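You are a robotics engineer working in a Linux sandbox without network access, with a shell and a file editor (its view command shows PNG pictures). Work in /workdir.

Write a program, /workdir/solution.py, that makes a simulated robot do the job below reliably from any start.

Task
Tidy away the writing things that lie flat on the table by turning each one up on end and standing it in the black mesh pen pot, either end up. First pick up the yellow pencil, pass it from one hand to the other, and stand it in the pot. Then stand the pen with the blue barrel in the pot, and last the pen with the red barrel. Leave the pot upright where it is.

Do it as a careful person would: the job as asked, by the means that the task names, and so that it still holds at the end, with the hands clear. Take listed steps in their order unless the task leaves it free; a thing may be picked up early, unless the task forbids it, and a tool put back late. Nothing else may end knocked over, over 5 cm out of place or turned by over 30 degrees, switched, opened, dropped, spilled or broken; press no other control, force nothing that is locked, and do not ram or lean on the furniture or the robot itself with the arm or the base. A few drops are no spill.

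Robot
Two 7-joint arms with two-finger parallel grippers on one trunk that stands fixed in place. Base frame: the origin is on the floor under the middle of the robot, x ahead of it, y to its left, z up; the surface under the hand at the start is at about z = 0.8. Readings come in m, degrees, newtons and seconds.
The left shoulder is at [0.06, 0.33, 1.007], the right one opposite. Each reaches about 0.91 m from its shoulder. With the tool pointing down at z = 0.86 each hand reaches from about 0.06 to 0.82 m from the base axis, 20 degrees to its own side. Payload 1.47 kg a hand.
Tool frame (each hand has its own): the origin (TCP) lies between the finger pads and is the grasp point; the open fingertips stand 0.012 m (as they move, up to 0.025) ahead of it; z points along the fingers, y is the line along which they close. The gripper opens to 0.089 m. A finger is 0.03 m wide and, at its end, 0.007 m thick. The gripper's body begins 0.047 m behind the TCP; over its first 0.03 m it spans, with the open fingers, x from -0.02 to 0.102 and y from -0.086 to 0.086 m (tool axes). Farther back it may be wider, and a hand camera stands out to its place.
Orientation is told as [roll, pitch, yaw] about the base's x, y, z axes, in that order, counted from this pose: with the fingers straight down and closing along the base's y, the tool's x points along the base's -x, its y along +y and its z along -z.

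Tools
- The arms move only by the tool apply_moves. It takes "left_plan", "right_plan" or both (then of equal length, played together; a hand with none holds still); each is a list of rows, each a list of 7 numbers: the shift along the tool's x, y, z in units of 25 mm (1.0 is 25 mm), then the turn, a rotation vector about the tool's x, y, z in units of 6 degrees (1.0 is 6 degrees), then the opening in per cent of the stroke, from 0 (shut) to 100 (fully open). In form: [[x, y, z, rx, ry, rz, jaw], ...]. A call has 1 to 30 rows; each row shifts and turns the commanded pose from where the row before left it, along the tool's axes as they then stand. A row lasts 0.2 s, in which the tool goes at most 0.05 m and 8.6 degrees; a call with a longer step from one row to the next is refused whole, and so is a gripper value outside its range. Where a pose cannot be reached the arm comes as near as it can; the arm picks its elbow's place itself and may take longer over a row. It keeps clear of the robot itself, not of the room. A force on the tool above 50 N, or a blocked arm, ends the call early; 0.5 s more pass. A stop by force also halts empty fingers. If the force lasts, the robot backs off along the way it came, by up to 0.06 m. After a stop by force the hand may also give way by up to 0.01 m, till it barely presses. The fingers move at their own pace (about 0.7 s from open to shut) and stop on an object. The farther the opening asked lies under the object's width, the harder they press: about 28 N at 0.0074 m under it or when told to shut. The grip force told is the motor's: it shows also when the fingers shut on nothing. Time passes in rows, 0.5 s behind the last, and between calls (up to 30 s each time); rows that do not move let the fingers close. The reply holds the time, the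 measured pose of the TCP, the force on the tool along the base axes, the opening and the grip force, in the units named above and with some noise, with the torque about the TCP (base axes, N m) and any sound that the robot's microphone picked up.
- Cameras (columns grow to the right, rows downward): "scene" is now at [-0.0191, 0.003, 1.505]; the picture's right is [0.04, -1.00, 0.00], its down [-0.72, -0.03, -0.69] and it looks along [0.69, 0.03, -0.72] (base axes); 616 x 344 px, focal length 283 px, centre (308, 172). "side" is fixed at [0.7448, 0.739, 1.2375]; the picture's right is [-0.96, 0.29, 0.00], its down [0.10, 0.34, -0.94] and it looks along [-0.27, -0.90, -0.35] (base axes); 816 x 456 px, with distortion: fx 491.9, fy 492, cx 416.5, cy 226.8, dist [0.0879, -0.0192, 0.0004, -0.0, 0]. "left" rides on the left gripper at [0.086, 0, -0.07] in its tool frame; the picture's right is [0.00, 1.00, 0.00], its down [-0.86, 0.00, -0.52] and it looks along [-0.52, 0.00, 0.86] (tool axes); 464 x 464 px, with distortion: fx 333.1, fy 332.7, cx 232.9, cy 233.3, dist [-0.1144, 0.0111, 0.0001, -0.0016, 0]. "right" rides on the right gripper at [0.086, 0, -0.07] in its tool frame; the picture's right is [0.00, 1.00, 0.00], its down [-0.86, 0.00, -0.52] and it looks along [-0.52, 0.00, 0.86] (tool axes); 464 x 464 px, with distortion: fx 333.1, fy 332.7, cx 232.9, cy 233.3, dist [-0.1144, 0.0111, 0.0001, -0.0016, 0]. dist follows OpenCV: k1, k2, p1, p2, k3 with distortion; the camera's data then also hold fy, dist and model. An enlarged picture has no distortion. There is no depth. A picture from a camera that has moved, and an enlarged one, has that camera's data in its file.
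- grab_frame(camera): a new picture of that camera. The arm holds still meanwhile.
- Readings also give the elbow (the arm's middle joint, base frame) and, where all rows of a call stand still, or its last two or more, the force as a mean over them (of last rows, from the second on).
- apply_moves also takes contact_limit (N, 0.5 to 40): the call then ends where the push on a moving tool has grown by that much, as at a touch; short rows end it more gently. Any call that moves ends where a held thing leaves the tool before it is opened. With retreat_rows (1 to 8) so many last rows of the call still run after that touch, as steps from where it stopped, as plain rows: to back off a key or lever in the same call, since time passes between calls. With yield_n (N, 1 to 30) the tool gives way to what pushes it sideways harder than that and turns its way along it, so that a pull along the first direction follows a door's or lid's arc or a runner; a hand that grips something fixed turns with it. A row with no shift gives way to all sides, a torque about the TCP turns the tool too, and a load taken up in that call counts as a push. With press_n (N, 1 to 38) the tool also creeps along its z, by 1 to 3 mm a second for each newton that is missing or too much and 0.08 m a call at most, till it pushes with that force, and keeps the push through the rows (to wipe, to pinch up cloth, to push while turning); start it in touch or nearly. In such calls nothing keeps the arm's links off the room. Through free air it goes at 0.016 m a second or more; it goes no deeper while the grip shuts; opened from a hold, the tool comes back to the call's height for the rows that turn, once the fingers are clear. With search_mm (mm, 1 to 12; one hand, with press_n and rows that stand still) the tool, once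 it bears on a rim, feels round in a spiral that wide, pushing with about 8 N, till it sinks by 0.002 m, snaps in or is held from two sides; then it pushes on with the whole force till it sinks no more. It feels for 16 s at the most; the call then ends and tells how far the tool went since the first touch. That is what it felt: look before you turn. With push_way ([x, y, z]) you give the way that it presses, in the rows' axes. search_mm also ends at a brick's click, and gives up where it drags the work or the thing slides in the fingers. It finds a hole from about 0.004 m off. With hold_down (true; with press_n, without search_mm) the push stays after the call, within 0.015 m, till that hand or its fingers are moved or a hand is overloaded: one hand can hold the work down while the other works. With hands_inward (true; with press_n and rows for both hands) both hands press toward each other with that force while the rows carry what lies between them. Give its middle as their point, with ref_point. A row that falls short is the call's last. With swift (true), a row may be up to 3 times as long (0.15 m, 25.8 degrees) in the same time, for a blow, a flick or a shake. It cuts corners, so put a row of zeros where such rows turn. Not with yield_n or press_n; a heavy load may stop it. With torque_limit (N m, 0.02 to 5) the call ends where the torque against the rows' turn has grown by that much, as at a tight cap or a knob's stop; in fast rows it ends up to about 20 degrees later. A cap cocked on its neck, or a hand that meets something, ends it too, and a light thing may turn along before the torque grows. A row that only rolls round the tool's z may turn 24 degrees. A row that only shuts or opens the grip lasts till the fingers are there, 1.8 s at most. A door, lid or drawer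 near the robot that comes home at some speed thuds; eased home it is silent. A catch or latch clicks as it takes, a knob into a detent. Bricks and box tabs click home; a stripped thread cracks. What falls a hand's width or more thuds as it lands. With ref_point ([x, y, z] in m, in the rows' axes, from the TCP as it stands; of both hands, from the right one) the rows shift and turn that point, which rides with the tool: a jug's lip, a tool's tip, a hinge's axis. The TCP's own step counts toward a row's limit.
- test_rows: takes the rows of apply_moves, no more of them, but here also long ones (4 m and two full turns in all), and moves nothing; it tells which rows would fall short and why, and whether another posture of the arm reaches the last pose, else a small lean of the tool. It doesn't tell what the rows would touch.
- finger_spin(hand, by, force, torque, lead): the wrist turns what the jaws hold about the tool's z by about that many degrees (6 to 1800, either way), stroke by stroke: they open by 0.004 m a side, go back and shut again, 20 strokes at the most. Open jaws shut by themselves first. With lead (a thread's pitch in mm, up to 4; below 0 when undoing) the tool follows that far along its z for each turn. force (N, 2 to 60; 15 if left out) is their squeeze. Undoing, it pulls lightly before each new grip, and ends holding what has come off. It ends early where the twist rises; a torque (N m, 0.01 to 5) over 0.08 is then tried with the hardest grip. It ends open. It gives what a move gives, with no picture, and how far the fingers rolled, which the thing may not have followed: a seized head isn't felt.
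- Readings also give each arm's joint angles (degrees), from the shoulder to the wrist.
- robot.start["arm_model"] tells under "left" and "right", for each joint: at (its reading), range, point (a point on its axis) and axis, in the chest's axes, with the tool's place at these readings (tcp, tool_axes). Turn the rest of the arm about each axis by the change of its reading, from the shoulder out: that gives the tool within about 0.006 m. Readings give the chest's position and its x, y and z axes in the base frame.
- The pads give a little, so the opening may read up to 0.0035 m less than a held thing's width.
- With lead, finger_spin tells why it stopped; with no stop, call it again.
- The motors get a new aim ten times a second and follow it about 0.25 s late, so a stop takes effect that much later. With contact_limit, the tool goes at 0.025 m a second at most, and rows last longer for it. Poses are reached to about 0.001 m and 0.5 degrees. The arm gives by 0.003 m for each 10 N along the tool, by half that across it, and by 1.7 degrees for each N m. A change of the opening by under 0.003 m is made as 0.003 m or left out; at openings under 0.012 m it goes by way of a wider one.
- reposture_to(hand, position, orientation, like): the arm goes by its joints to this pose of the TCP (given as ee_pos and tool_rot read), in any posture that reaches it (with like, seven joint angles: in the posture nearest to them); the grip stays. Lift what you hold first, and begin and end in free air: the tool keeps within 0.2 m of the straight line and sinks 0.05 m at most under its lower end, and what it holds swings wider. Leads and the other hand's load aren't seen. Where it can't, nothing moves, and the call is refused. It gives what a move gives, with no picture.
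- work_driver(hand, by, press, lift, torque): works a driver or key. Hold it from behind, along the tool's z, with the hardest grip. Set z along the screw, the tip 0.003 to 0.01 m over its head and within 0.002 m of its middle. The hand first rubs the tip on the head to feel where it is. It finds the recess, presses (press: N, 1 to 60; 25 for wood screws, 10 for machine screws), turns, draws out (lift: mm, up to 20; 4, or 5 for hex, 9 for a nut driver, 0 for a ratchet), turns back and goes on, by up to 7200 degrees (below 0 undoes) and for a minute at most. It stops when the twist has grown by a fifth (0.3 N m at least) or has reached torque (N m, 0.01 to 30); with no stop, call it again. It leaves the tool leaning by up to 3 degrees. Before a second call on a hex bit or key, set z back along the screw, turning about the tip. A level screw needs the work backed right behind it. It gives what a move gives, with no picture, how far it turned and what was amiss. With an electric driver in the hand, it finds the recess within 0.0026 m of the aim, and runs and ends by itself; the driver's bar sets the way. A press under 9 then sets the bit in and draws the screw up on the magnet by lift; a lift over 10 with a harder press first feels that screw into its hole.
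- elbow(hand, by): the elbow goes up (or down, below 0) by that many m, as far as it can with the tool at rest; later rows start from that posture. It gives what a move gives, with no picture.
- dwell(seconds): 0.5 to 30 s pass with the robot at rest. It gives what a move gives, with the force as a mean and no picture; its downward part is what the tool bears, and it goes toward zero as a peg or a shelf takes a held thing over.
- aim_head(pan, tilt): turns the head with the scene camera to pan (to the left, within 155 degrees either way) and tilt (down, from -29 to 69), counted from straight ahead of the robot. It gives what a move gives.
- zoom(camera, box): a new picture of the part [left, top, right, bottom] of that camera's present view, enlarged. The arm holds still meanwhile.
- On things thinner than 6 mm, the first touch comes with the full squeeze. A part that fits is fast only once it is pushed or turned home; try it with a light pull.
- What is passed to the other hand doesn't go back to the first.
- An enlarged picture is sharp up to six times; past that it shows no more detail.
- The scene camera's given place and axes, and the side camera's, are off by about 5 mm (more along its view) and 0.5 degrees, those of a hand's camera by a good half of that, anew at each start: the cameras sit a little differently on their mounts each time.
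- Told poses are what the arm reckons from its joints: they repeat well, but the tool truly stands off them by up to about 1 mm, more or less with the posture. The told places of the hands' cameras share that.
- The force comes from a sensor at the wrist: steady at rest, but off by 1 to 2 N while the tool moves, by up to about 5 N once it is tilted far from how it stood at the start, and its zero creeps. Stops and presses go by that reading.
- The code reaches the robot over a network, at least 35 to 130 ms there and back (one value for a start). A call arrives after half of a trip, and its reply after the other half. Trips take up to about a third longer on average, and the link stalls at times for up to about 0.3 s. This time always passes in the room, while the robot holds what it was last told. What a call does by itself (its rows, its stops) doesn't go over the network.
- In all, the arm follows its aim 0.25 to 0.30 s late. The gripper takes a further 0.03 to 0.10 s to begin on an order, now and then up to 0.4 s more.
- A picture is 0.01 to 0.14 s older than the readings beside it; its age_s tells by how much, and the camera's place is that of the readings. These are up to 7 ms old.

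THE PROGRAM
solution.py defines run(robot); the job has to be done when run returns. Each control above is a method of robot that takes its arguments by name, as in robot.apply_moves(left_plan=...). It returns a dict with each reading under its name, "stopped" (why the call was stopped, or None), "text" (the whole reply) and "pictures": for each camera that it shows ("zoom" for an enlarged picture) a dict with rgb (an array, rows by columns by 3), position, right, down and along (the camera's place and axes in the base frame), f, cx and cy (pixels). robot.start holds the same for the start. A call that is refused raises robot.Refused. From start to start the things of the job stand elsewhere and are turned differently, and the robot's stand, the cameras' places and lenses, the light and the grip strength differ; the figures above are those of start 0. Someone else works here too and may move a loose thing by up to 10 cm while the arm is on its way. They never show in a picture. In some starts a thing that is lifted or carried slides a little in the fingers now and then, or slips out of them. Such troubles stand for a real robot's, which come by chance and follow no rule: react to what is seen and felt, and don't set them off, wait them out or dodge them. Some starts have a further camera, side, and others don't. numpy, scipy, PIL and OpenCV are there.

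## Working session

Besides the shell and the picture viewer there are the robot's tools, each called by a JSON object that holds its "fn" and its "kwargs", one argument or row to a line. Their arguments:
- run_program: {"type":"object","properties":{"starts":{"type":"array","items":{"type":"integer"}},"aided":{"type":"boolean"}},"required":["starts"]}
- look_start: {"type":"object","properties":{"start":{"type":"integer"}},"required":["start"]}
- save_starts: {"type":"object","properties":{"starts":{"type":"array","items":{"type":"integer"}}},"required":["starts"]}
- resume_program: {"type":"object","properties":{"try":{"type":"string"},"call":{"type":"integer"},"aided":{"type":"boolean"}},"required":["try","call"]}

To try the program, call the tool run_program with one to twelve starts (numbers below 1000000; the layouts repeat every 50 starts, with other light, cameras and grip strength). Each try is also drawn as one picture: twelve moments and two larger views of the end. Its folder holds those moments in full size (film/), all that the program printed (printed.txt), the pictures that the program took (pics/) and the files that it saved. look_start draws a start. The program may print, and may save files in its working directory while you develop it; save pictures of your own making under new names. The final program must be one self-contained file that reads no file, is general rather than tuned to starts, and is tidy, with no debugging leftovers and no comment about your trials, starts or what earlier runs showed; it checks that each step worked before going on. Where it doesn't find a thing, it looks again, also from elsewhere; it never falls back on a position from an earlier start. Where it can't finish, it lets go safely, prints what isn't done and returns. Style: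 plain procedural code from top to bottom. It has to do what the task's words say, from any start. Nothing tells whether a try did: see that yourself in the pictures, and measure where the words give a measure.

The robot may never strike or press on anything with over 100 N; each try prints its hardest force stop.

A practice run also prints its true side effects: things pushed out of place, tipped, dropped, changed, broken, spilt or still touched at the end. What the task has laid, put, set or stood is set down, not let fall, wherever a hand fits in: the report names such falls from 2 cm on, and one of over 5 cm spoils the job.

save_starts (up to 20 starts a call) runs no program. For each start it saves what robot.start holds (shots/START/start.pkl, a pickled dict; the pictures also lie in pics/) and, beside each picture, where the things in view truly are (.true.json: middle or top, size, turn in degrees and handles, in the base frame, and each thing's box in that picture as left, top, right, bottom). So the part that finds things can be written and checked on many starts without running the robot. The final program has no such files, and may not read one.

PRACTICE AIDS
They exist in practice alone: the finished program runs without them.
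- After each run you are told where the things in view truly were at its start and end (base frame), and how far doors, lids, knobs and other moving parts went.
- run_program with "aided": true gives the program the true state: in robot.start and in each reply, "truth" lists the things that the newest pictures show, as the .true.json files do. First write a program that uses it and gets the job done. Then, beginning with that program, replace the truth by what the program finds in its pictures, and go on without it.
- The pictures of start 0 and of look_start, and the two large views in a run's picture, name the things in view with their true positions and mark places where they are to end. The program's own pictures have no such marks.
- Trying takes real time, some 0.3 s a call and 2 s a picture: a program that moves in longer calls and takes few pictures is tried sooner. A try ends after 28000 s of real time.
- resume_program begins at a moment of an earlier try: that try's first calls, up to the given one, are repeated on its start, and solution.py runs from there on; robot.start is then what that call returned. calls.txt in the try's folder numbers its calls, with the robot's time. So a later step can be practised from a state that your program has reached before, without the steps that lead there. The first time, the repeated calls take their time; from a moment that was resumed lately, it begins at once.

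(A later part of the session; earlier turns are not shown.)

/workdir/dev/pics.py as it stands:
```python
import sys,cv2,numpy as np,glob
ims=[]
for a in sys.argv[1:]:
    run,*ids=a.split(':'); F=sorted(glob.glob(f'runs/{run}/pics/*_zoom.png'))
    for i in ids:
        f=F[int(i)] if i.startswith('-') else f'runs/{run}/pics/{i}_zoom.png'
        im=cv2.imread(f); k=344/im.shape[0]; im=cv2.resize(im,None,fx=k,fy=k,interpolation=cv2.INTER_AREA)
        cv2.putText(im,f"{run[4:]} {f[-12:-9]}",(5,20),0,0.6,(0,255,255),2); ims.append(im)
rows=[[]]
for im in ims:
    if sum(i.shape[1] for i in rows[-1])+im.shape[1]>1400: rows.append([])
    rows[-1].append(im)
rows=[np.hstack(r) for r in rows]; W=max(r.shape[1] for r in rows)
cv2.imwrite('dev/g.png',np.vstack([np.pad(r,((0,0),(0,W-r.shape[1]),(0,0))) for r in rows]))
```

{"fn": "run_program", "kwargs": {
  "starts": [7341,12042,23143,34245,45347,56449,67504,78613,89719,90826,101933,113038],
  "aided": false
}}

```text
start 7341: the program ran to its end; ended at 499 s after 256 calls; force stops 0; side effects: none; picture: runs/029_start7341/film.png
truly, at the start (base frame, m): pencil middle [0.672, 0.414, 0.804], turned -3.0 degrees; pen pot middle [0.803, 0.012, 0.849], turned -85.0 degrees; blue ballpoint pen middle [0.782, -0.084, 0.805], turned -4.0 degrees; red ballpoint pen middle [0.676, -0.182, 0.805], turned 32.0 degrees
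truly, at the end (base frame, m): pencil middle [0.81, -0.003, 0.875], turned 136.0 degrees; pen pot middle [0.803, 0.012, 0.849], turned -85.0 degrees; blue ballpoint pen middle [0.796, 0.015, 0.858], turned 52.0 degrees; red ballpoint pen middle [0.806, 0.024, 0.86], turned -20.0 degrees; visit form middle [0.545, -0.442, 0.8], its own corners [[0.409, -0.329, 0.8], [0.402, -0.545, 0.801], [0.681, -0.555, 0.8], [0.688, -0.339, 0.8]], 100% lying open; lab request pad middle [0.669, 0.615, 0.805], turned -84.0 degrees; charging dock middle [0.795, -0.65, 0.823], turned -90.0 degrees; lined note sheet middle [0.54, -0.702, 0.8], its own corners [[0.395, -0.602, 0.801], [0.406, -0.817, 0.8], [0.685, -0.803, 0.8], [0.674, -0.587, 0.8]], 100% lying open
truly, parts that move: red pen button slides from 0 (shut) to 5 (open) mm: -0 at the start, -0 to -0 on the way, -0 at the end; teal clipboard latch turns from 0 (shut) to 30 (open) degrees: -0 at the start, -0 to -0 on the way, -0 at the end; teal clipboard lid turns from 0 (shut) to 110 (open) degrees: 91.1 at the start, 91.1 to 91.1 on the way, 91.1 at the end; teal clipboard clip turns from 0 (shut) to 50 (open) degrees: -0 at the start, -0 to -0 on the way, -0 at the end; blue pen button slides from 0 (shut) to 5 (open) mm: -0 at the start, -0 to -0 on the way, -0 at the end; black pen button slides from 0 (shut) to 5 (open) mm: -0 at the start, -0 to -0 on the way, -0 at the end; teal clipboard pen flap turns from 0 (shut) to 91 (open) degrees: -0 at the start, -0 to -0 on the way, -0 at the end; left top drawer slides from 0 (shut) to 420 (open) mm: 0 at the start, 0 to 0 on the way, 0 at the end
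The pencil slipped out of the left hand.
The pencil slipped out of the left hand.
The pencil slipped out of the left hand.
The pencil slipped out of the right hand.
The pencil slipped out of the right hand.
The pencil slipped out of the right hand.
The pencil slipped out of the right hand.
All three stand in the pot.

start 12042: the program ran to its end; ended at 285 s after 127 calls; force stops 0; side effects: none; picture: runs/029_start12042/film.png
truly, at the start (base frame, m): pencil middle [0.51, 0.196, 0.804], turned -155.0 degrees; pen pot middle [0.64, -0.001, 0.849], turned -87.0 degrees; blue ballpoint pen middle [0.639, -0.157, 0.805], turned 160.0 degrees; red ballpoint pen middle [0.498, -0.136, 0.805], turned 10.0 degrees; red pen button middle [0.429, -0.148, 0.805], slid to -0.0 (shut 0.0, open 0.005); teal clipboard latch middle [0.776, -0.098, 1.063], turned to -0.0 degrees (shut 0.0, open 30.0)
truly, at the end (base frame, m): pencil middle [0.67, -0.001, 0.888], turned -179.0 degrees; pen pot middle [0.64, -0.001, 0.849], turned -87.0 degrees; blue ballpoint pen middle [0.644, -0.03, 0.878], turned -77.0 degrees; red ballpoint pen middle [0.614, 0.006, 0.869], turned -12.0 degrees; visit form middle [0.445, -0.492, 0.8], its own corners [[0.309, -0.379, 0.8], [0.302, -0.595, 0.801], [0.581, -0.605, 0.8], [0.588, -0.389, 0.8]], 100% lying open; lab request pad middle [0.474, 0.565, 0.805], turned -84.0 degrees; rubber stamp middle [0.679, 0.635, 0.839], turned -82.0 degrees; teal clipboard latch middle [0.776, -0.098, 1.063], turned to -0.0 degrees (shut 0.0, open 30.0)
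truly, parts that move: red pen button slides from 0 (shut) to 5 (open) mm: -0 at the start, -0 to -0 on the way, -0 at the end; teal clipboard latch turns from 0 (shut) to 30 (open) degrees: -0 at the start, -0 to -0 on the way, -0 at the end; teal clipboard clip turns from 0 (shut) to 50 (open) degrees: -0 at the start, -0 to -0 on the way, -0 at the end; teal clipboard lid turns from 0 (shut) to 110 (open) degrees: 91.1 at the start, 91.1 to 91.1 on the way, 91.1 at the end; blue pen button slides from 0 (shut) to 5 (open) mm: -0 at the start, -0 to -0 on the way, -0 at the end; teal clipboard pen flap turns from 0 (shut) to 91 (open) degrees: -0 at the start, -0 to -0 on the way, -0 at the end
All three stand in the pot.

start 23143: the program ran to its end; ended at 316 s after 142 calls; force stops 0; side effects: none; picture: runs/029_start23143/film.png
truly, at the start (base frame, m): pencil middle [0.59, 0.257, 0.804], turned -143.0 degrees; pen pot middle [0.741, 0.089, 0.849], turned -68.0 degrees; blue ballpoint pen middle [0.737, -0.085, 0.805], turned 32.0 degrees; red ballpoint pen middle [0.558, -0.016, 0.805], turned -43.0 degrees; red pen button middle [0.506, 0.03, 0.805], slid to -0.0 (shut 0.0, open 0.005)
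truly, at the end (base frame, m): pencil middle [0.756, 0.064, 0.888], turned 121.0 degrees; pen pot middle [0.741, 0.089, 0.849], turned -68.0 degrees; blue ballpoint pen middle [0.765, 0.103, 0.869], turned -143.0 degrees; red ballpoint pen middle [0.74, 0.086, 0.858], turned 108.0 degrees; visit form middle [0.495, -0.442, 0.8], its own corners [[0.359, -0.329, 0.8], [0.352, -0.545, 0.801], [0.631, -0.555, 0.8], [0.638, -0.339, 0.8]], 100% lying open; lab request pad middle [0.599, 0.615, 0.805], turned -84.0 degrees; charging dock middle [0.745, -0.65, 0.823], turned -90.0 degrees; blue pen button middle [0.77, 0.107, 0.938], slid to -0.0 (shut 0.0, open 0.005)
truly, parts that move: red pen button slides from 0 (shut) to 5 (open) mm: -0 at the start, -0 to -0 on the way, -0 at the end; teal clipboard latch turns from 0 (shut) to 30 (open) degrees: -0 at the start, -0 to -0 on the way, -0 at the end; teal clipboard clip turns from 0 (shut) to 50 (open) degrees: -0 at the start, -0 to -0 on the way, -0 at the end; teal clipboard lid turns from 0 (shut) to 110 (open) degrees: 91.1 at the start, 91.1 to 91.1 on the way, 91.1 at the end; blue pen button slides from 0 (shut) to 5 (open) mm: -0 at the start, -0 to -0 on the way, -0 at the end; black pen button slides from 0 (shut) to 5 (open) mm: -0 at the start, -0 to -0 on the way, -0 at the end; teal clipboard pen flap turns from 0 (shut) to 91 (open) degrees: -0 at the start, -0 to -0 on the way, -0 at the end
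All three stand in the pot.

start 34245: the program ran to its end; ended at 380 s after 191 calls; force stops 0; side effects: none; picture: runs/029_start34245/film.png
truly, at the start (base frame, m): pencil middle [0.729, 0.34, 0.804], turned -27.0 degrees; pen pot middle [0.738, 0.06, 0.849], turned 102.0 degrees; blue ballpoint pen middle [0.728, -0.041, 0.805], turned -11.0 degrees; red ballpoint pen middle [0.623, 0.024, 0.805], turned 94.0 degrees; screen cloth middle [0.442, 0.79, 0.801], its own corners [[0.362, 0.865, 0.801], [0.369, 0.72, 0.801], [0.514, 0.72, 0.801], [0.507, 0.864, 0.801]], 100% lying open; red pen button middle [0.629, -0.046, 0.805], slid to -0.0 (shut 0.0, open 0.005); blue pen button middle [0.659, -0.028, 0.805], slid to -0.0 (shut 0.0, open 0.005); lab request pad middle [0.581, 0.615, 0.805], turned -84.0 degrees
truly, at the end (base frame, m): pencil middle [0.746, 0.043, 0.877], turned 142.0 degrees; pen pot middle [0.738, 0.06, 0.849], turned 102.0 degrees; blue ballpoint pen middle [0.735, 0.059, 0.858], turned 46.0 degrees; red ballpoint pen middle [0.748, 0.072, 0.86], turned 152.0 degrees; visit form middle [0.495, -0.442, 0.8], its own corners [[0.359, -0.329, 0.8], [0.352, -0.545, 0.801], [0.631, -0.555, 0.8], [0.638, -0.339, 0.8]], 100% lying open; lab request pad middle [0.581, 0.615, 0.805], turned -84.0 degrees; charging dock middle [0.745, -0.65, 0.823], turned -90.0 degrees
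truly, parts that move: red pen button slides from 0 (shut) to 5 (open) mm: -0 at the start, -0 to -0 on the way, -0 at the end; blue pen button slides from 0 (shut) to 5 (open) mm: -0 at the start, -0 to -0 on the way, -0 at the end; teal clipboard latch turns from 0 (shut) to 30 (open) degrees: -0 at the start, -0 to -0 on the way, -0 at the end; teal clipboard lid turns from 0 (shut) to 110 (open) degrees: 91.1 at the start, 91.1 to 91.1 on the way, 91.1 at the end; teal clipboard clip turns from 0 (shut) to 50 (open) degrees: -0 at the start, -0 to -0 on the way, -0 at the end; teal clipboard pen flap turns from 0 (shut) to 91 (open) degrees: -0 at the start, -0 to -0 on the way, -0 at the end; black pen button slides from 0 (shut) to 5 (open) mm: -0 at the start, -0 to -0 on the way, -0 at the end; left top drawer slides from 0 (shut) to 420 (open) mm: 0 at the start, 0 to 0 on the way, 0 at the end
The pencil slipped out of the left hand.
The pencil slipped out of the right hand.
The pencil slipped out of the right hand.
All three stand in the pot.

start 45347: the program ran to its end; ended at 273 s after 128 calls; force stops 0; side effects: none; picture: runs/029_start45347/film.png
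truly, at the start (base frame, m): pencil middle [0.706, 0.417, 0.804], turned 115.0 degrees; pen pot middle [0.614, 0.189, 0.849], turned 165.0 degrees; blue ballpoint pen middle [0.639, -0.085, 0.805], turned 71.0 degrees; red ballpoint pen middle [0.474, -0.033, 0.805], turned -132.0 degrees; red pen button middle [0.519, 0.02, 0.805], slid to -0.0 (shut 0.0, open 0.005)
truly, at the end (base frame, m): pencil middle [0.639, 0.174, 0.888], turned 148.0 degrees; pen pot middle [0.614, 0.189, 0.849], turned 165.0 degrees; blue ballpoint pen middle [0.639, 0.202, 0.869], turned -153.0 degrees; red ballpoint pen middle [0.588, 0.203, 0.878], turned 147.0 degrees; blue pen button middle [0.643, 0.206, 0.938], slid to -0.0 (shut 0.0, open 0.005); visit form middle [0.445, -0.392, 0.8], its own corners [[0.309, -0.279, 0.8], [0.302, -0.495, 0.801], [0.581, -0.505, 0.8], [0.588, -0.289, 0.8]], 100% lying open; teal clipboard clip middle [0.76, 0.147, 0.941], turned to -0.0 degrees (shut 0.0, open 50.0); charging dock middle [0.695, -0.6, 0.823], turned -90.0 degrees; red pen button middle [0.593, 0.199, 0.809], slid to -0.0 (shut 0.0, open 0.005); lab request pad middle [0.476, 0.665, 0.805], turned -84.0 degrees; rubber stamp middle [0.681, 0.735, 0.839], turned -82.0 degrees; lined note sheet middle [0.44, -0.652, 0.8], its own corners [[0.295, -0.552, 0.801], [0.306, -0.767, 0.8], [0.585, -0.753, 0.8], [0.574, -0.537, 0.8]], 100% lying open
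truly, parts that move: red pen button slides from 0 (shut) to 5 (open) mm: -0 at the start, -0 to -0 on the way, -0 at the end; teal clipboard clip turns from 0 (shut) to 50 (open) degrees: -0 at the start, -0 to -0 on the way, -0 at the end; teal clipboard latch turns from 0 (shut) to 30 (open) degrees: -0 at the start, -0 to -0 on the way, -0 at the end; teal clipboard lid turns from 0 (shut) to 110 (open) degrees: 91.1 at the start, 91.1 to 91.1 on the way, 91.1 at the end; blue pen button slides from 0 (shut) to 5 (open) mm: -0 at the start, -0 to -0 on the way, -0 at the end; black pen button slides from 0 (shut) to 5 (open) mm: -0 at the start, -0 to -0 on the way, -0 at the end; left top drawer slides from 0 (shut) to 420 (open) mm: 0 at the start, 0 to 0 on the way, 0 at the end; ink pad lid turns from 0 (shut) to 115 (open) degrees: -0 at the start, -0 to -0 on the way, -0 at the end
All three stand in the pot.

start 56449: the program ran to its end; ended at 297 s after 138 calls; force stops 0; side effects: none; picture: runs/029_start56449/film.png
truly, at the start (base frame, m): pencil middle [0.588, 0.36, 0.804], turned 167.0 degrees; pen pot middle [0.712, 0.103, 0.849], turned -93.0 degrees; blue ballpoint pen middle [0.583, 0.046, 0.805], turned 13.0 degrees; red ballpoint pen middle [0.429, -0.027, 0.805], turned 157.0 degrees
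truly, at the end (base frame, m): pencil middle [0.712, 0.073, 0.888], turned 96.0 degrees; pen pot middle [0.712, 0.103, 0.849], turned -93.0 degrees; blue ballpoint pen middle [0.726, 0.125, 0.868], turned -139.0 degrees; red ballpoint pen middle [0.687, 0.118, 0.869], turned -62.0 degrees; lab request pad middle [0.554, 0.615, 0.805], turned -84.0 degrees; visit form middle [0.445, -0.442, 0.8], its own corners [[0.309, -0.329, 0.8], [0.302, -0.545, 0.801], [0.581, -0.555, 0.8], [0.588, -0.339, 0.8]], 100% lying open; red pen button middle [0.685, 0.123, 0.938], slid to -0.0 (shut 0.0, open 0.005); blue pen button middle [0.735, 0.132, 0.937], slid to -0.0 (shut 0.0, open 0.005); charging dock middle [0.695, -0.65, 0.823], turned -90.0 degrees; rubber stamp middle [0.759, 0.685, 0.839], turned -82.0 degrees; teal clipboard clip middle [0.76, 0.097, 0.941], turned to -0.0 degrees (shut 0.0, open 50.0)
truly, parts that move: teal clipboard clip turns from 0 (shut) to 50 (open) degrees: -0 at the start, -0 to -0 on the way, -0 at the end; teal clipboard latch turns from 0 (shut) to 30 (open) degrees: -0 at the start, -0 to -0 on the way, -0 at the end; teal clipboard lid turns from 0 (shut) to 110 (open) degrees: 91.1 at the start, 91.1 to 91.1 on the way, 91.1 at the end; tablet power key slides from 0 (shut) to 1 (open) mm: -0 at the start, -0 to -0 on the way, -0 at the end; tablet volume-up key slides from 0 (shut) to 1 (open) mm: -0 at the start, -0 to -0 on the way, -0 at the end; tablet volume-down key slides from 0 (shut) to 1 (open) mm: -0 at the start, -0 to -0 on the way, -0 at the end; teal clipboard pen flap turns from 0 (shut) to 91 (open) degrees: -0 at the start, -0 to -0 on the way, -0 at the end; blue pen button slides from 0 (shut) to 5 (open) mm: -0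 at the start, -0 to -0 on the way, -0 at the end
All three stand in the pot.

start 67504: the program ran to its end; ended at 282 s after 128 calls; force stops 0; side effects: none; picture: runs/029_start67504/film.png
truly, at the start (base frame, m): pencil middle [0.781, 0.243, 0.804], turned 163.0 degrees; pen pot middle [0.715, -0.059, 0.849], turned 58.0 degrees; blue ballpoint pen middle [0.683, -0.165, 0.805], turned 5.0 degrees; red ballpoint pen middle [0.534, -0.154, 0.805], turned 92.0 degrees; screen cloth middle [0.442, 0.74, 0.801], its own corners [[0.362, 0.815, 0.801], [0.369, 0.67, 0.801], [0.514, 0.67, 0.801], [0.507, 0.814, 0.801]], 100% lying open; lab request pad middle [0.581, 0.565, 0.805], turned -84.0 degrees; ink pad lid middle [0.694, 0.755, 0.814], turned to -0.0 degrees (shut 0.0, open 115.0); ink pad middle [0.696, 0.755, 0.805], turned -90.0 degrees; rubber stamp middle [0.786, 0.635, 0.839], turned -82.0 degrees; red pen button middle [0.537, -0.224, 0.805], slid to -0.0 (shut 0.0, open 0.005); left top drawer middle [0.544, 0.602, 0.653], slid to 0.0 (shut 0.0, open 0.42)
truly, at the end (base frame, m): pencil middle [0.73, -0.057, 0.874], turned 176.0 degrees; pen pot middle [0.715, -0.057, 0.849], turned 56.0 degrees; blue ballpoint pen middle [0.713, -0.085, 0.869], turned 90.0 degrees; red ballpoint pen middle [0.707, -0.051, 0.858], turned 39.0 degrees; visit form middle [0.495, -0.492, 0.8], its own corners [[0.359, -0.379, 0.8], [0.352, -0.595, 0.801], [0.631, -0.605, 0.8], [0.638, -0.389, 0.8]], 100% lying open; lab request pad middle [0.581, 0.565, 0.805], turned -84.0 degrees; teal clipboard latch middle [0.826, -0.098, 1.063], turned to -0.0 degrees (shut 0.0, open 30.0); blue pen button middle [0.713, -0.09, 0.938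], slid to -0.0 (shut 0.0, open 0.005); rubber stamp middle [0.786, 0.635, 0.839], turned -82.0 degrees
truly, parts that move: ink pad lid turns from 0 (shut) to 115 (open) degrees: -0 at the start, -0 to -0 on the way, -0 at the end; red pen button slides from 0 (shut) to 5 (open) mm: -0 at the start, -0 to -0 on the way, -0 at the end; left top drawer slides from 0 (shut) to 420 (open) mm: 0 at the start, 0 to 0 on the way, 0 at the end; blue pen button slides from 0 (shut) to 5 (open) mm: -0 at the start, -0 to -0 on the way, -0 at the end; teal clipboard latch turns from 0 (shut) to 30 (open) degrees: -0 at the start, -0 to -0 on the way, -0 at the end; teal clipboard clip turns from 0 (shut) to 50 (open) degrees: -0 at the start, -0 to -0 on the way, -0 at the end; teal clipboard lid turns from 0 (shut) to 110 (open) degrees: 91.1 at the start, 91.1 to 91.1 on the way, 91.1 at the end; black pen button slides from 0 (shut) to 5 (open) mm: -0 at the start, -0 to -0 on the way, -0 at the end
All three stand in the pot.

start 78613: the program ran to its end; ended at 334 s after 148 calls; force stops 0; side effects: none; picture: runs/029_start78613/film.png
truly, at the start (base frame, m): pencil middle [0.6, 0.386, 0.804], turned -60.0 degrees; pen pot middle [0.795, 0.088, 0.849], turned -33.0 degrees; blue ballpoint pen middle [0.627, -0.134, 0.805], turned -176.0 degrees; red ballpoint pen middle [0.603, 0.045, 0.805], turned 124.0 degrees
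truly, at the end (base frame, m): pencil middle [0.807, 0.06, 0.888], turned -68.0 degrees; pen pot middle [0.795, 0.088, 0.849], turned -33.0 degrees; blue ballpoint pen middle [0.82, 0.101, 0.878], turned 25.0 degrees; red ballpoint pen middle [0.797, 0.087, 0.858], turned 144.0 degrees; visit form middle [0.545, -0.392, 0.8], its own corners [[0.409, -0.279, 0.8], [0.402, -0.495, 0.801], [0.681, -0.505, 0.8], [0.688, -0.289, 0.8]], 100% lying open; lab request pad middle [0.657, 0.665, 0.805], turned -84.0 degrees; lined note sheet middle [0.54, -0.652, 0.8], its own corners [[0.395, -0.552, 0.801], [0.406, -0.767, 0.8], [0.685, -0.753, 0.8], [0.674, -0.537, 0.8]], 100% lying open; charging dock middle [0.795, -0.6, 0.823], turned -90.0 degrees
truly, parts that move: teal clipboard latch turns from 0 (shut) to 30 (open) degrees: -0 at the start, -0 to -0 on the way, -0 at the end; teal clipboard lid turns from 0 (shut) to 110 (open) degrees: 91.1 at the start, 91.1 to 91.1 on the way, 91.1 at the end; teal clipboard clip turns from 0 (shut) to 50 (open) degrees: -0 at the start, -0 to -0 on the way, -0 at the end; teal clipboard pen flap turns from 0 (shut) to 91 (open) degrees: -0 at the start, -0 to -0 on the way, -0 at the end; red pen button slides from 0 (shut) to 5 (open) mm: -0 at the start, -0 to -0 on the way, -0 at the end; blue pen button slides from 0 (shut) to 5 (open) mm: -0 at the start, -0 to -0 on the way, -0 at the end; black pen button slides from 0 (shut) to 5 (open) mm: -0 at the start, -0 to -0 on the way, -0 at the end; left top drawer slides from 0 (shut) to 420 (open) mm: 0 at the start, 0 to 0 on the way, 0 at the end
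All three stand in the pot.

start 89719: the program ran to its end; ended at 306 s after 146 calls; force stops 0; side effects: none; picture: runs/029_start89719/film.png
truly, at the start (base frame, m): pencil middle [0.679, 0.241, 0.804], turned 125.0 degrees; pen pot middle [0.76, 0.063, 0.849], turned -122.0 degrees; blue ballpoint pen middle [0.728, -0.073, 0.805], turned 130.0 degrees; red ballpoint pen middle [0.529, 0.041, 0.805], turned 137.0 degrees
truly, at the end (base frame, m): pencil middle [0.754, 0.034, 0.888], turned 67.0 degrees; pen pot middle [0.76, 0.063, 0.849], turned -122.0 degrees; blue ballpoint pen middle [0.757, 0.068, 0.858], turned 4.0 degrees; red ballpoint pen middle [0.745, 0.078, 0.865], turned -6.0 degrees; visit form middle [0.495, -0.392, 0.8], its own corners [[0.359, -0.279, 0.8], [0.352, -0.495, 0.801], [0.631, -0.505, 0.8], [0.638, -0.289, 0.8]], 100% lying open; charging dock middle [0.745, -0.6, 0.823], turned -90.0 degrees; lab request pad middle [0.563, 0.665, 0.805], turned -84.0 degrees; teal clipboard clip middle [0.81, 0.147, 0.941], turned to -0.0 degrees (shut 0.0, open 50.0); lined note sheet middle [0.49, -0.652, 0.8], its own corners [[0.345, -0.552, 0.801], [0.356, -0.767, 0.8], [0.635, -0.753, 0.8], [0.624, -0.537, 0.8]], 100% lying open; red pen button middle [0.721, 0.081, 0.93], slid to -0.0 (shut 0.0, open 0.005)
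truly, parts that move: teal clipboard clip turns from 0 (shut) to 50 (open) degrees: -0 at the start, -0 to -0 on the way, -0 at the end; teal clipboard latch turns from 0 (shut) to 30 (open) degrees: -0 at the start, -0 to -0 on the way, -0 at the end; teal clipboard lid turns from 0 (shut) to 110 (open) degrees: 91.1 at the start, 91.1 to 91.1 on the way, 91.1 at the end; teal clipboard pen flap turns from 0 (shut) to 91 (open) degrees: -0 at the start, -0 to -0 on the way, -0 at the end; red pen button slides from 0 (shut) to 5 (open) mm: -0 at the start, -0 to -0 on the way, -0 at the end; blue pen button slides from 0 (shut) to 5 (open) mm: -0 at the start, -0 to -0 on the way, -0 at the end; black pen button slides from 0 (shut) to 5 (open) mm: -0 at the start, -0 to -0 on the way, -0 at the end
All three stand in the pot.

start 90826: the program ran to its end; ended at 269 s after 126 calls; force stops 0; side effects: none; picture: runs/029_start90826/film.png
truly, at the start (base frame, m): pencil middle [0.709, 0.199, 0.804], turned 82.0 degrees; pen pot middle [0.707, -0.018, 0.849], turned -9.0 degrees; blue ballpoint pen middle [0.632, -0.097, 0.805], turned -171.0 degrees; red ballpoint pen middle [0.473, -0.089, 0.805], turned 4.0 degrees; red pen button middle [0.403, -0.094, 0.805], slid to -0.0 (shut 0.0, open 0.005)
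truly, at the end (base frame, m): pencil middle [0.722, -0.02, 0.875], turned 175.0 degrees; pen pot middle [0.707, -0.018, 0.849], turned -9.0 degrees; blue ballpoint pen middle [0.72, 0.008, 0.878], turned 74.0 degrees; red ballpoint pen middle [0.706, -0.049, 0.875], turned -94.0 degrees; visit form middle [0.495, -0.492, 0.8], its own corners [[0.359, -0.379, 0.8], [0.352, -0.595, 0.801], [0.631, -0.605, 0.8], [0.638, -0.389, 0.8]], 100% lying open; rubber stamp middle [0.68, 0.607, 0.839], turned -82.0 degrees; lab request pad middle [0.475, 0.537, 0.805], turned -84.0 degrees; surface cleaner bottle trigger middle [0.771, 0.768, 0.98], turned to -0.0 degrees (shut 0.0, open 20.0); teal clipboard latch middle [0.826, -0.098, 1.063], turned to -0.0 degrees (shut 0.0, open 30.0); surface cleaner bottle middle [0.775, 0.737, 0.912], turned -82.0 degrees
truly, parts that move: red pen button slides from 0 (shut) to 5 (open) mm: -0 at the start, -0 to -0 on the way, -0 at the end; surface cleaner bottle trigger turns from 0 (shut) to 20 (open) degrees: -0 at the start, -0 to -0 on the way, -0 at the end; ink pad lid turns from 0 (shut) to 115 (open) degrees: -0 at the start, -0 to -0 on the way, -0 at the end; teal clipboard latch turns from 0 (shut) to 30 (open) degrees: -0 at the start, -0 to -0 on the way, -0 at the end; teal clipboard clip turns from 0 (shut) to 50 (open) degrees: -0 at the start, -0 to -0 on the way, -0 at the end; teal clipboard lid turns from 0 (shut) to 110 (open) degrees: 91.1 at the start, 91.1 to 91.1 on the way, 91.1 at the end; blue pen button slides from 0 (shut) to 5 (open) mm: -0 at the start, -0 to -0 on the way, -0 at the end; left top drawer slides from 0 (shut) to 420 (open) mm: 0 at the start, 0 to 0 on the way, 0 at the end
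All three stand in the pot.

start 101933: the program ran to its end; ended at 292 s after 140 calls; force stops 0; side effects: none; picture: runs/029_start101933/film.png
truly, at the start (base frame, m): pencil middle [0.78, 0.178, 0.804], turned 74.0 degrees; pen pot middle [0.713, 0.009, 0.849], turned -46.0 degrees; blue ballpoint pen middle [0.625, -0.179, 0.805], turned 92.0 degrees; red ballpoint pen middle [0.512, -0.146, 0.805], turned -72.0 degrees; red pen button middle [0.49, -0.081, 0.805], slid to -0.0 (shut 0.0, open 0.005); blue pen button middle [0.629, -0.249, 0.805], slid to -0.0 (shut 0.0, open 0.005)
truly, at the end (base frame, m): pencil middle [0.73, 0.007, 0.875], turned 155.0 degrees; pen pot middle [0.713, 0.009, 0.849], turned -46.0 degrees; blue ballpoint pen middle [0.703, -0.012, 0.866], turned 1.0 degrees; red ballpoint pen middle [0.685, -0.005, 0.875], turned -73.0 degrees; visit form middle [0.495, -0.492, 0.8], its own corners [[0.359, -0.379, 0.8], [0.352, -0.595, 0.801], [0.631, -0.605, 0.8], [0.638, -0.389, 0.8]], 100% lying open; lab request pad middle [0.523, 0.565, 0.805], turned -84.0 degrees; rubber stamp middle [0.728, 0.635, 0.839], turned -82.0 degrees; teal clipboard latch middle [0.826, -0.098, 1.063], turned to -0.0 degrees (shut 0.0, open 30.0)
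truly, parts that move: red pen button slides from 0 (shut) to 5 (open) mm: -0 at the start, -0 to -0 on the way, -0 at the end; blue pen button slides from 0 (shut) to 5 (open) mm: -0 at the start, -0 to -0 on the way, -0 at the end; surface cleaner bottle trigger turns from 0 (shut) to 20 (open) degrees: -0 at the start, -0 to -0 on the way, -0 at the end; teal clipboard latch turns from 0 (shut) to 30 (open) degrees: -0 at the start, -0 to -0 on the way, -0 at the end; teal clipboard clip turns from 0 (shut) to 50 (open) degrees: -0 at the start, -0 to -0 on the way, -0 at the end; teal clipboard lid turns from 0 (shut) to 110 (open) degrees: 91.1 at the start, 91.1 to 91.1 on the way, 91.1 at the end; black pen button slides from 0 (shut) to 5 (open) mm: -0 at the start, -0 to -0 on the way, -0 at the end; teal clipboard pen flap turns from 0 (shut) to 91 (open) degrees: -0 at the start, -0 to -0 on the way, -0 at the end
All three stand in the pot.

start 113038: the program ran to its end; ended at 353 s after 171 calls; force stops 0; side effects: none; picture: runs/029_start113038/film.png
truly, at the start (base frame, m): pencil middle [0.55, 0.364, 0.804], turned -127.0 degrees; pen pot middle [0.669, 0.043, 0.849], turned 147.0 degrees; blue ballpoint pen middle [0.501, -0.169, 0.805], turned -31.0 degrees; red ballpoint pen middle [0.453, -0.102, 0.805], turned -2.0 degrees; red pen button middle [0.383, -0.1, 0.805], slid to -0.0 (shut 0.0, open 0.005); blue pen button middle [0.441, -0.134, 0.805], slid to -0.0 (shut 0.0, open 0.005); teal clipboard latch middle [0.776, -0.048, 1.063], turned to -0.0 degrees (shut 0.0, open 30.0)
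truly, at the end (base frame, m): pencil middle [0.682, 0.035, 0.875], turned 145.0 degrees; pen pot middle [0.669, 0.043, 0.849], turned 147.0 degrees; blue ballpoint pen middle [0.695, 0.054, 0.869], turned -156.0 degrees; red ballpoint pen middle [0.645, 0.027, 0.869], turned 37.0 degrees; visit form middle [0.445, -0.442, 0.8], its own corners [[0.309, -0.329, 0.8], [0.302, -0.545, 0.801], [0.581, -0.555, 0.8], [0.588, -0.339, 0.8]], 100% lying open; rubber stamp middle [0.63, 0.65, 0.839], turned -82.0 degrees; lab request pad middle [0.425, 0.58, 0.805], turned -84.0 degrees; charging dock middle [0.695, -0.65, 0.823], turned -90.0 degrees; surface cleaner bottle trigger middle [0.721, 0.81, 0.98], turned to -0.0 degrees (shut 0.0, open 20.0); teal clipboard clip middle [0.76, 0.097, 0.941], turned to -0.0 degrees (shut 0.0, open 50.0)
truly, parts that move: red pen button slides from 0 (shut) to 5 (open) mm: -0 at the start, -0 to -0 on the way, -0 at the end; blue pen button slides from 0 (shut) to 5 (open) mm: -0 at the start, -0 to -0 on the way, -0 at the end; teal clipboard latch turns from 0 (shut) to 30 (open) degrees: -0 at the start, -0 to -0 on the way, -0 at the end; teal clipboard clip turns from 0 (shut) to 50 (open) degrees: -0 at the start, -0 to -0 on the way, -0 at the end; surface cleaner bottle trigger turns from 0 (shut) to 20 (open) degrees: -0 at the start, -0 to -0 on the way, -0 at the end; teal clipboard lid turns from 0 (shut) to 110 (open) degrees: 91.1 at the start, 91.1 to 91.1 on the way, 91.1 at the end; teal clipboard pen flap turns from 0 (shut) to 91 (open) degrees: -0 at the start, -0 to -0 on the way, -0 at the end; black pen button slides from 0 (shut) to 5 (open) mm: -0 at the start, -0 to -0 on the way, -0 at the end
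The pencil slipped out of the right hand.
The pencil slipped out of the right hand.
All three stand in the pot.
```

```bash
cd /workdir && md5sum solution.py && wc -l solution.py && ls runs | tail -30 && for d in runs/029_*; do echo == $d; cat $d/printed.txt | tail -15; done
```

```text
755bbf5f6ca06e92322e1966d5eec4e7  solution.py
1329 solution.py
026_start189
026_start201
026_start205
026_start208
026_start210
026_start230
027_start40
027_start41
027_start42
027_start43
027_start44
027_start45
027_start46
027_start47
027_start48
027_start49
028_start41
028_start91
029_start101933
029_start113038
029_start12042
029_start23143
029_start34245
029_start45347
029_start56449
029_start67504
029_start7341
029_start78613
029_start89719
029_start90826
== runs/029_start101933
All three stand in the pot.
== runs/029_start113038
The pencil slipped out of the right hand.
The pencil slipped out of the right hand.
All three stand in the pot.
== runs/029_start12042
All three stand in the pot.
== runs/029_start23143
All three stand in the pot.
== runs/029_start34245
The pencil slipped out of the left hand.
The pencil slipped out of the right hand.
The pencil slipped out of the right hand.
All three stand in the pot.
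== runs/029_start45347
All three stand in the pot.
== runs/029_start56449
All three stand in the pot.
== runs/029_start67504
All three stand in the pot.
== runs/029_start7341
The pencil slipped out of the left hand.
The pencil slipped out of the left hand.
The pencil slipped out of the left hand.
The pencil slipped out of the right hand.
The pencil slipped out of the right hand.
The pencil slipped out of the right hand.
The pencil slipped out of the right hand.
All three stand in the pot.
== runs/029_start78613
All three stand in the pot.
== runs/029_start89719
All three stand in the pot.
== runs/029_start90826
All three stand in the pot.
```

```bash
cd /workdir && python3 dev/pics.py 029_start7341:-1 029_start12042:-1 029_start23143:-1 029_start34245:-1 029_start45347:-1 029_start56449:-1 029_start67504:-1 029_start78613:-1 029_start89719:-1 029_start90826:-1 029_start101933:-1 029_start113038:-1; ls -la dev/g.png
```

```text
-rw-r--r-- 1 agent agent 3452990 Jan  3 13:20 dev/g.png
```

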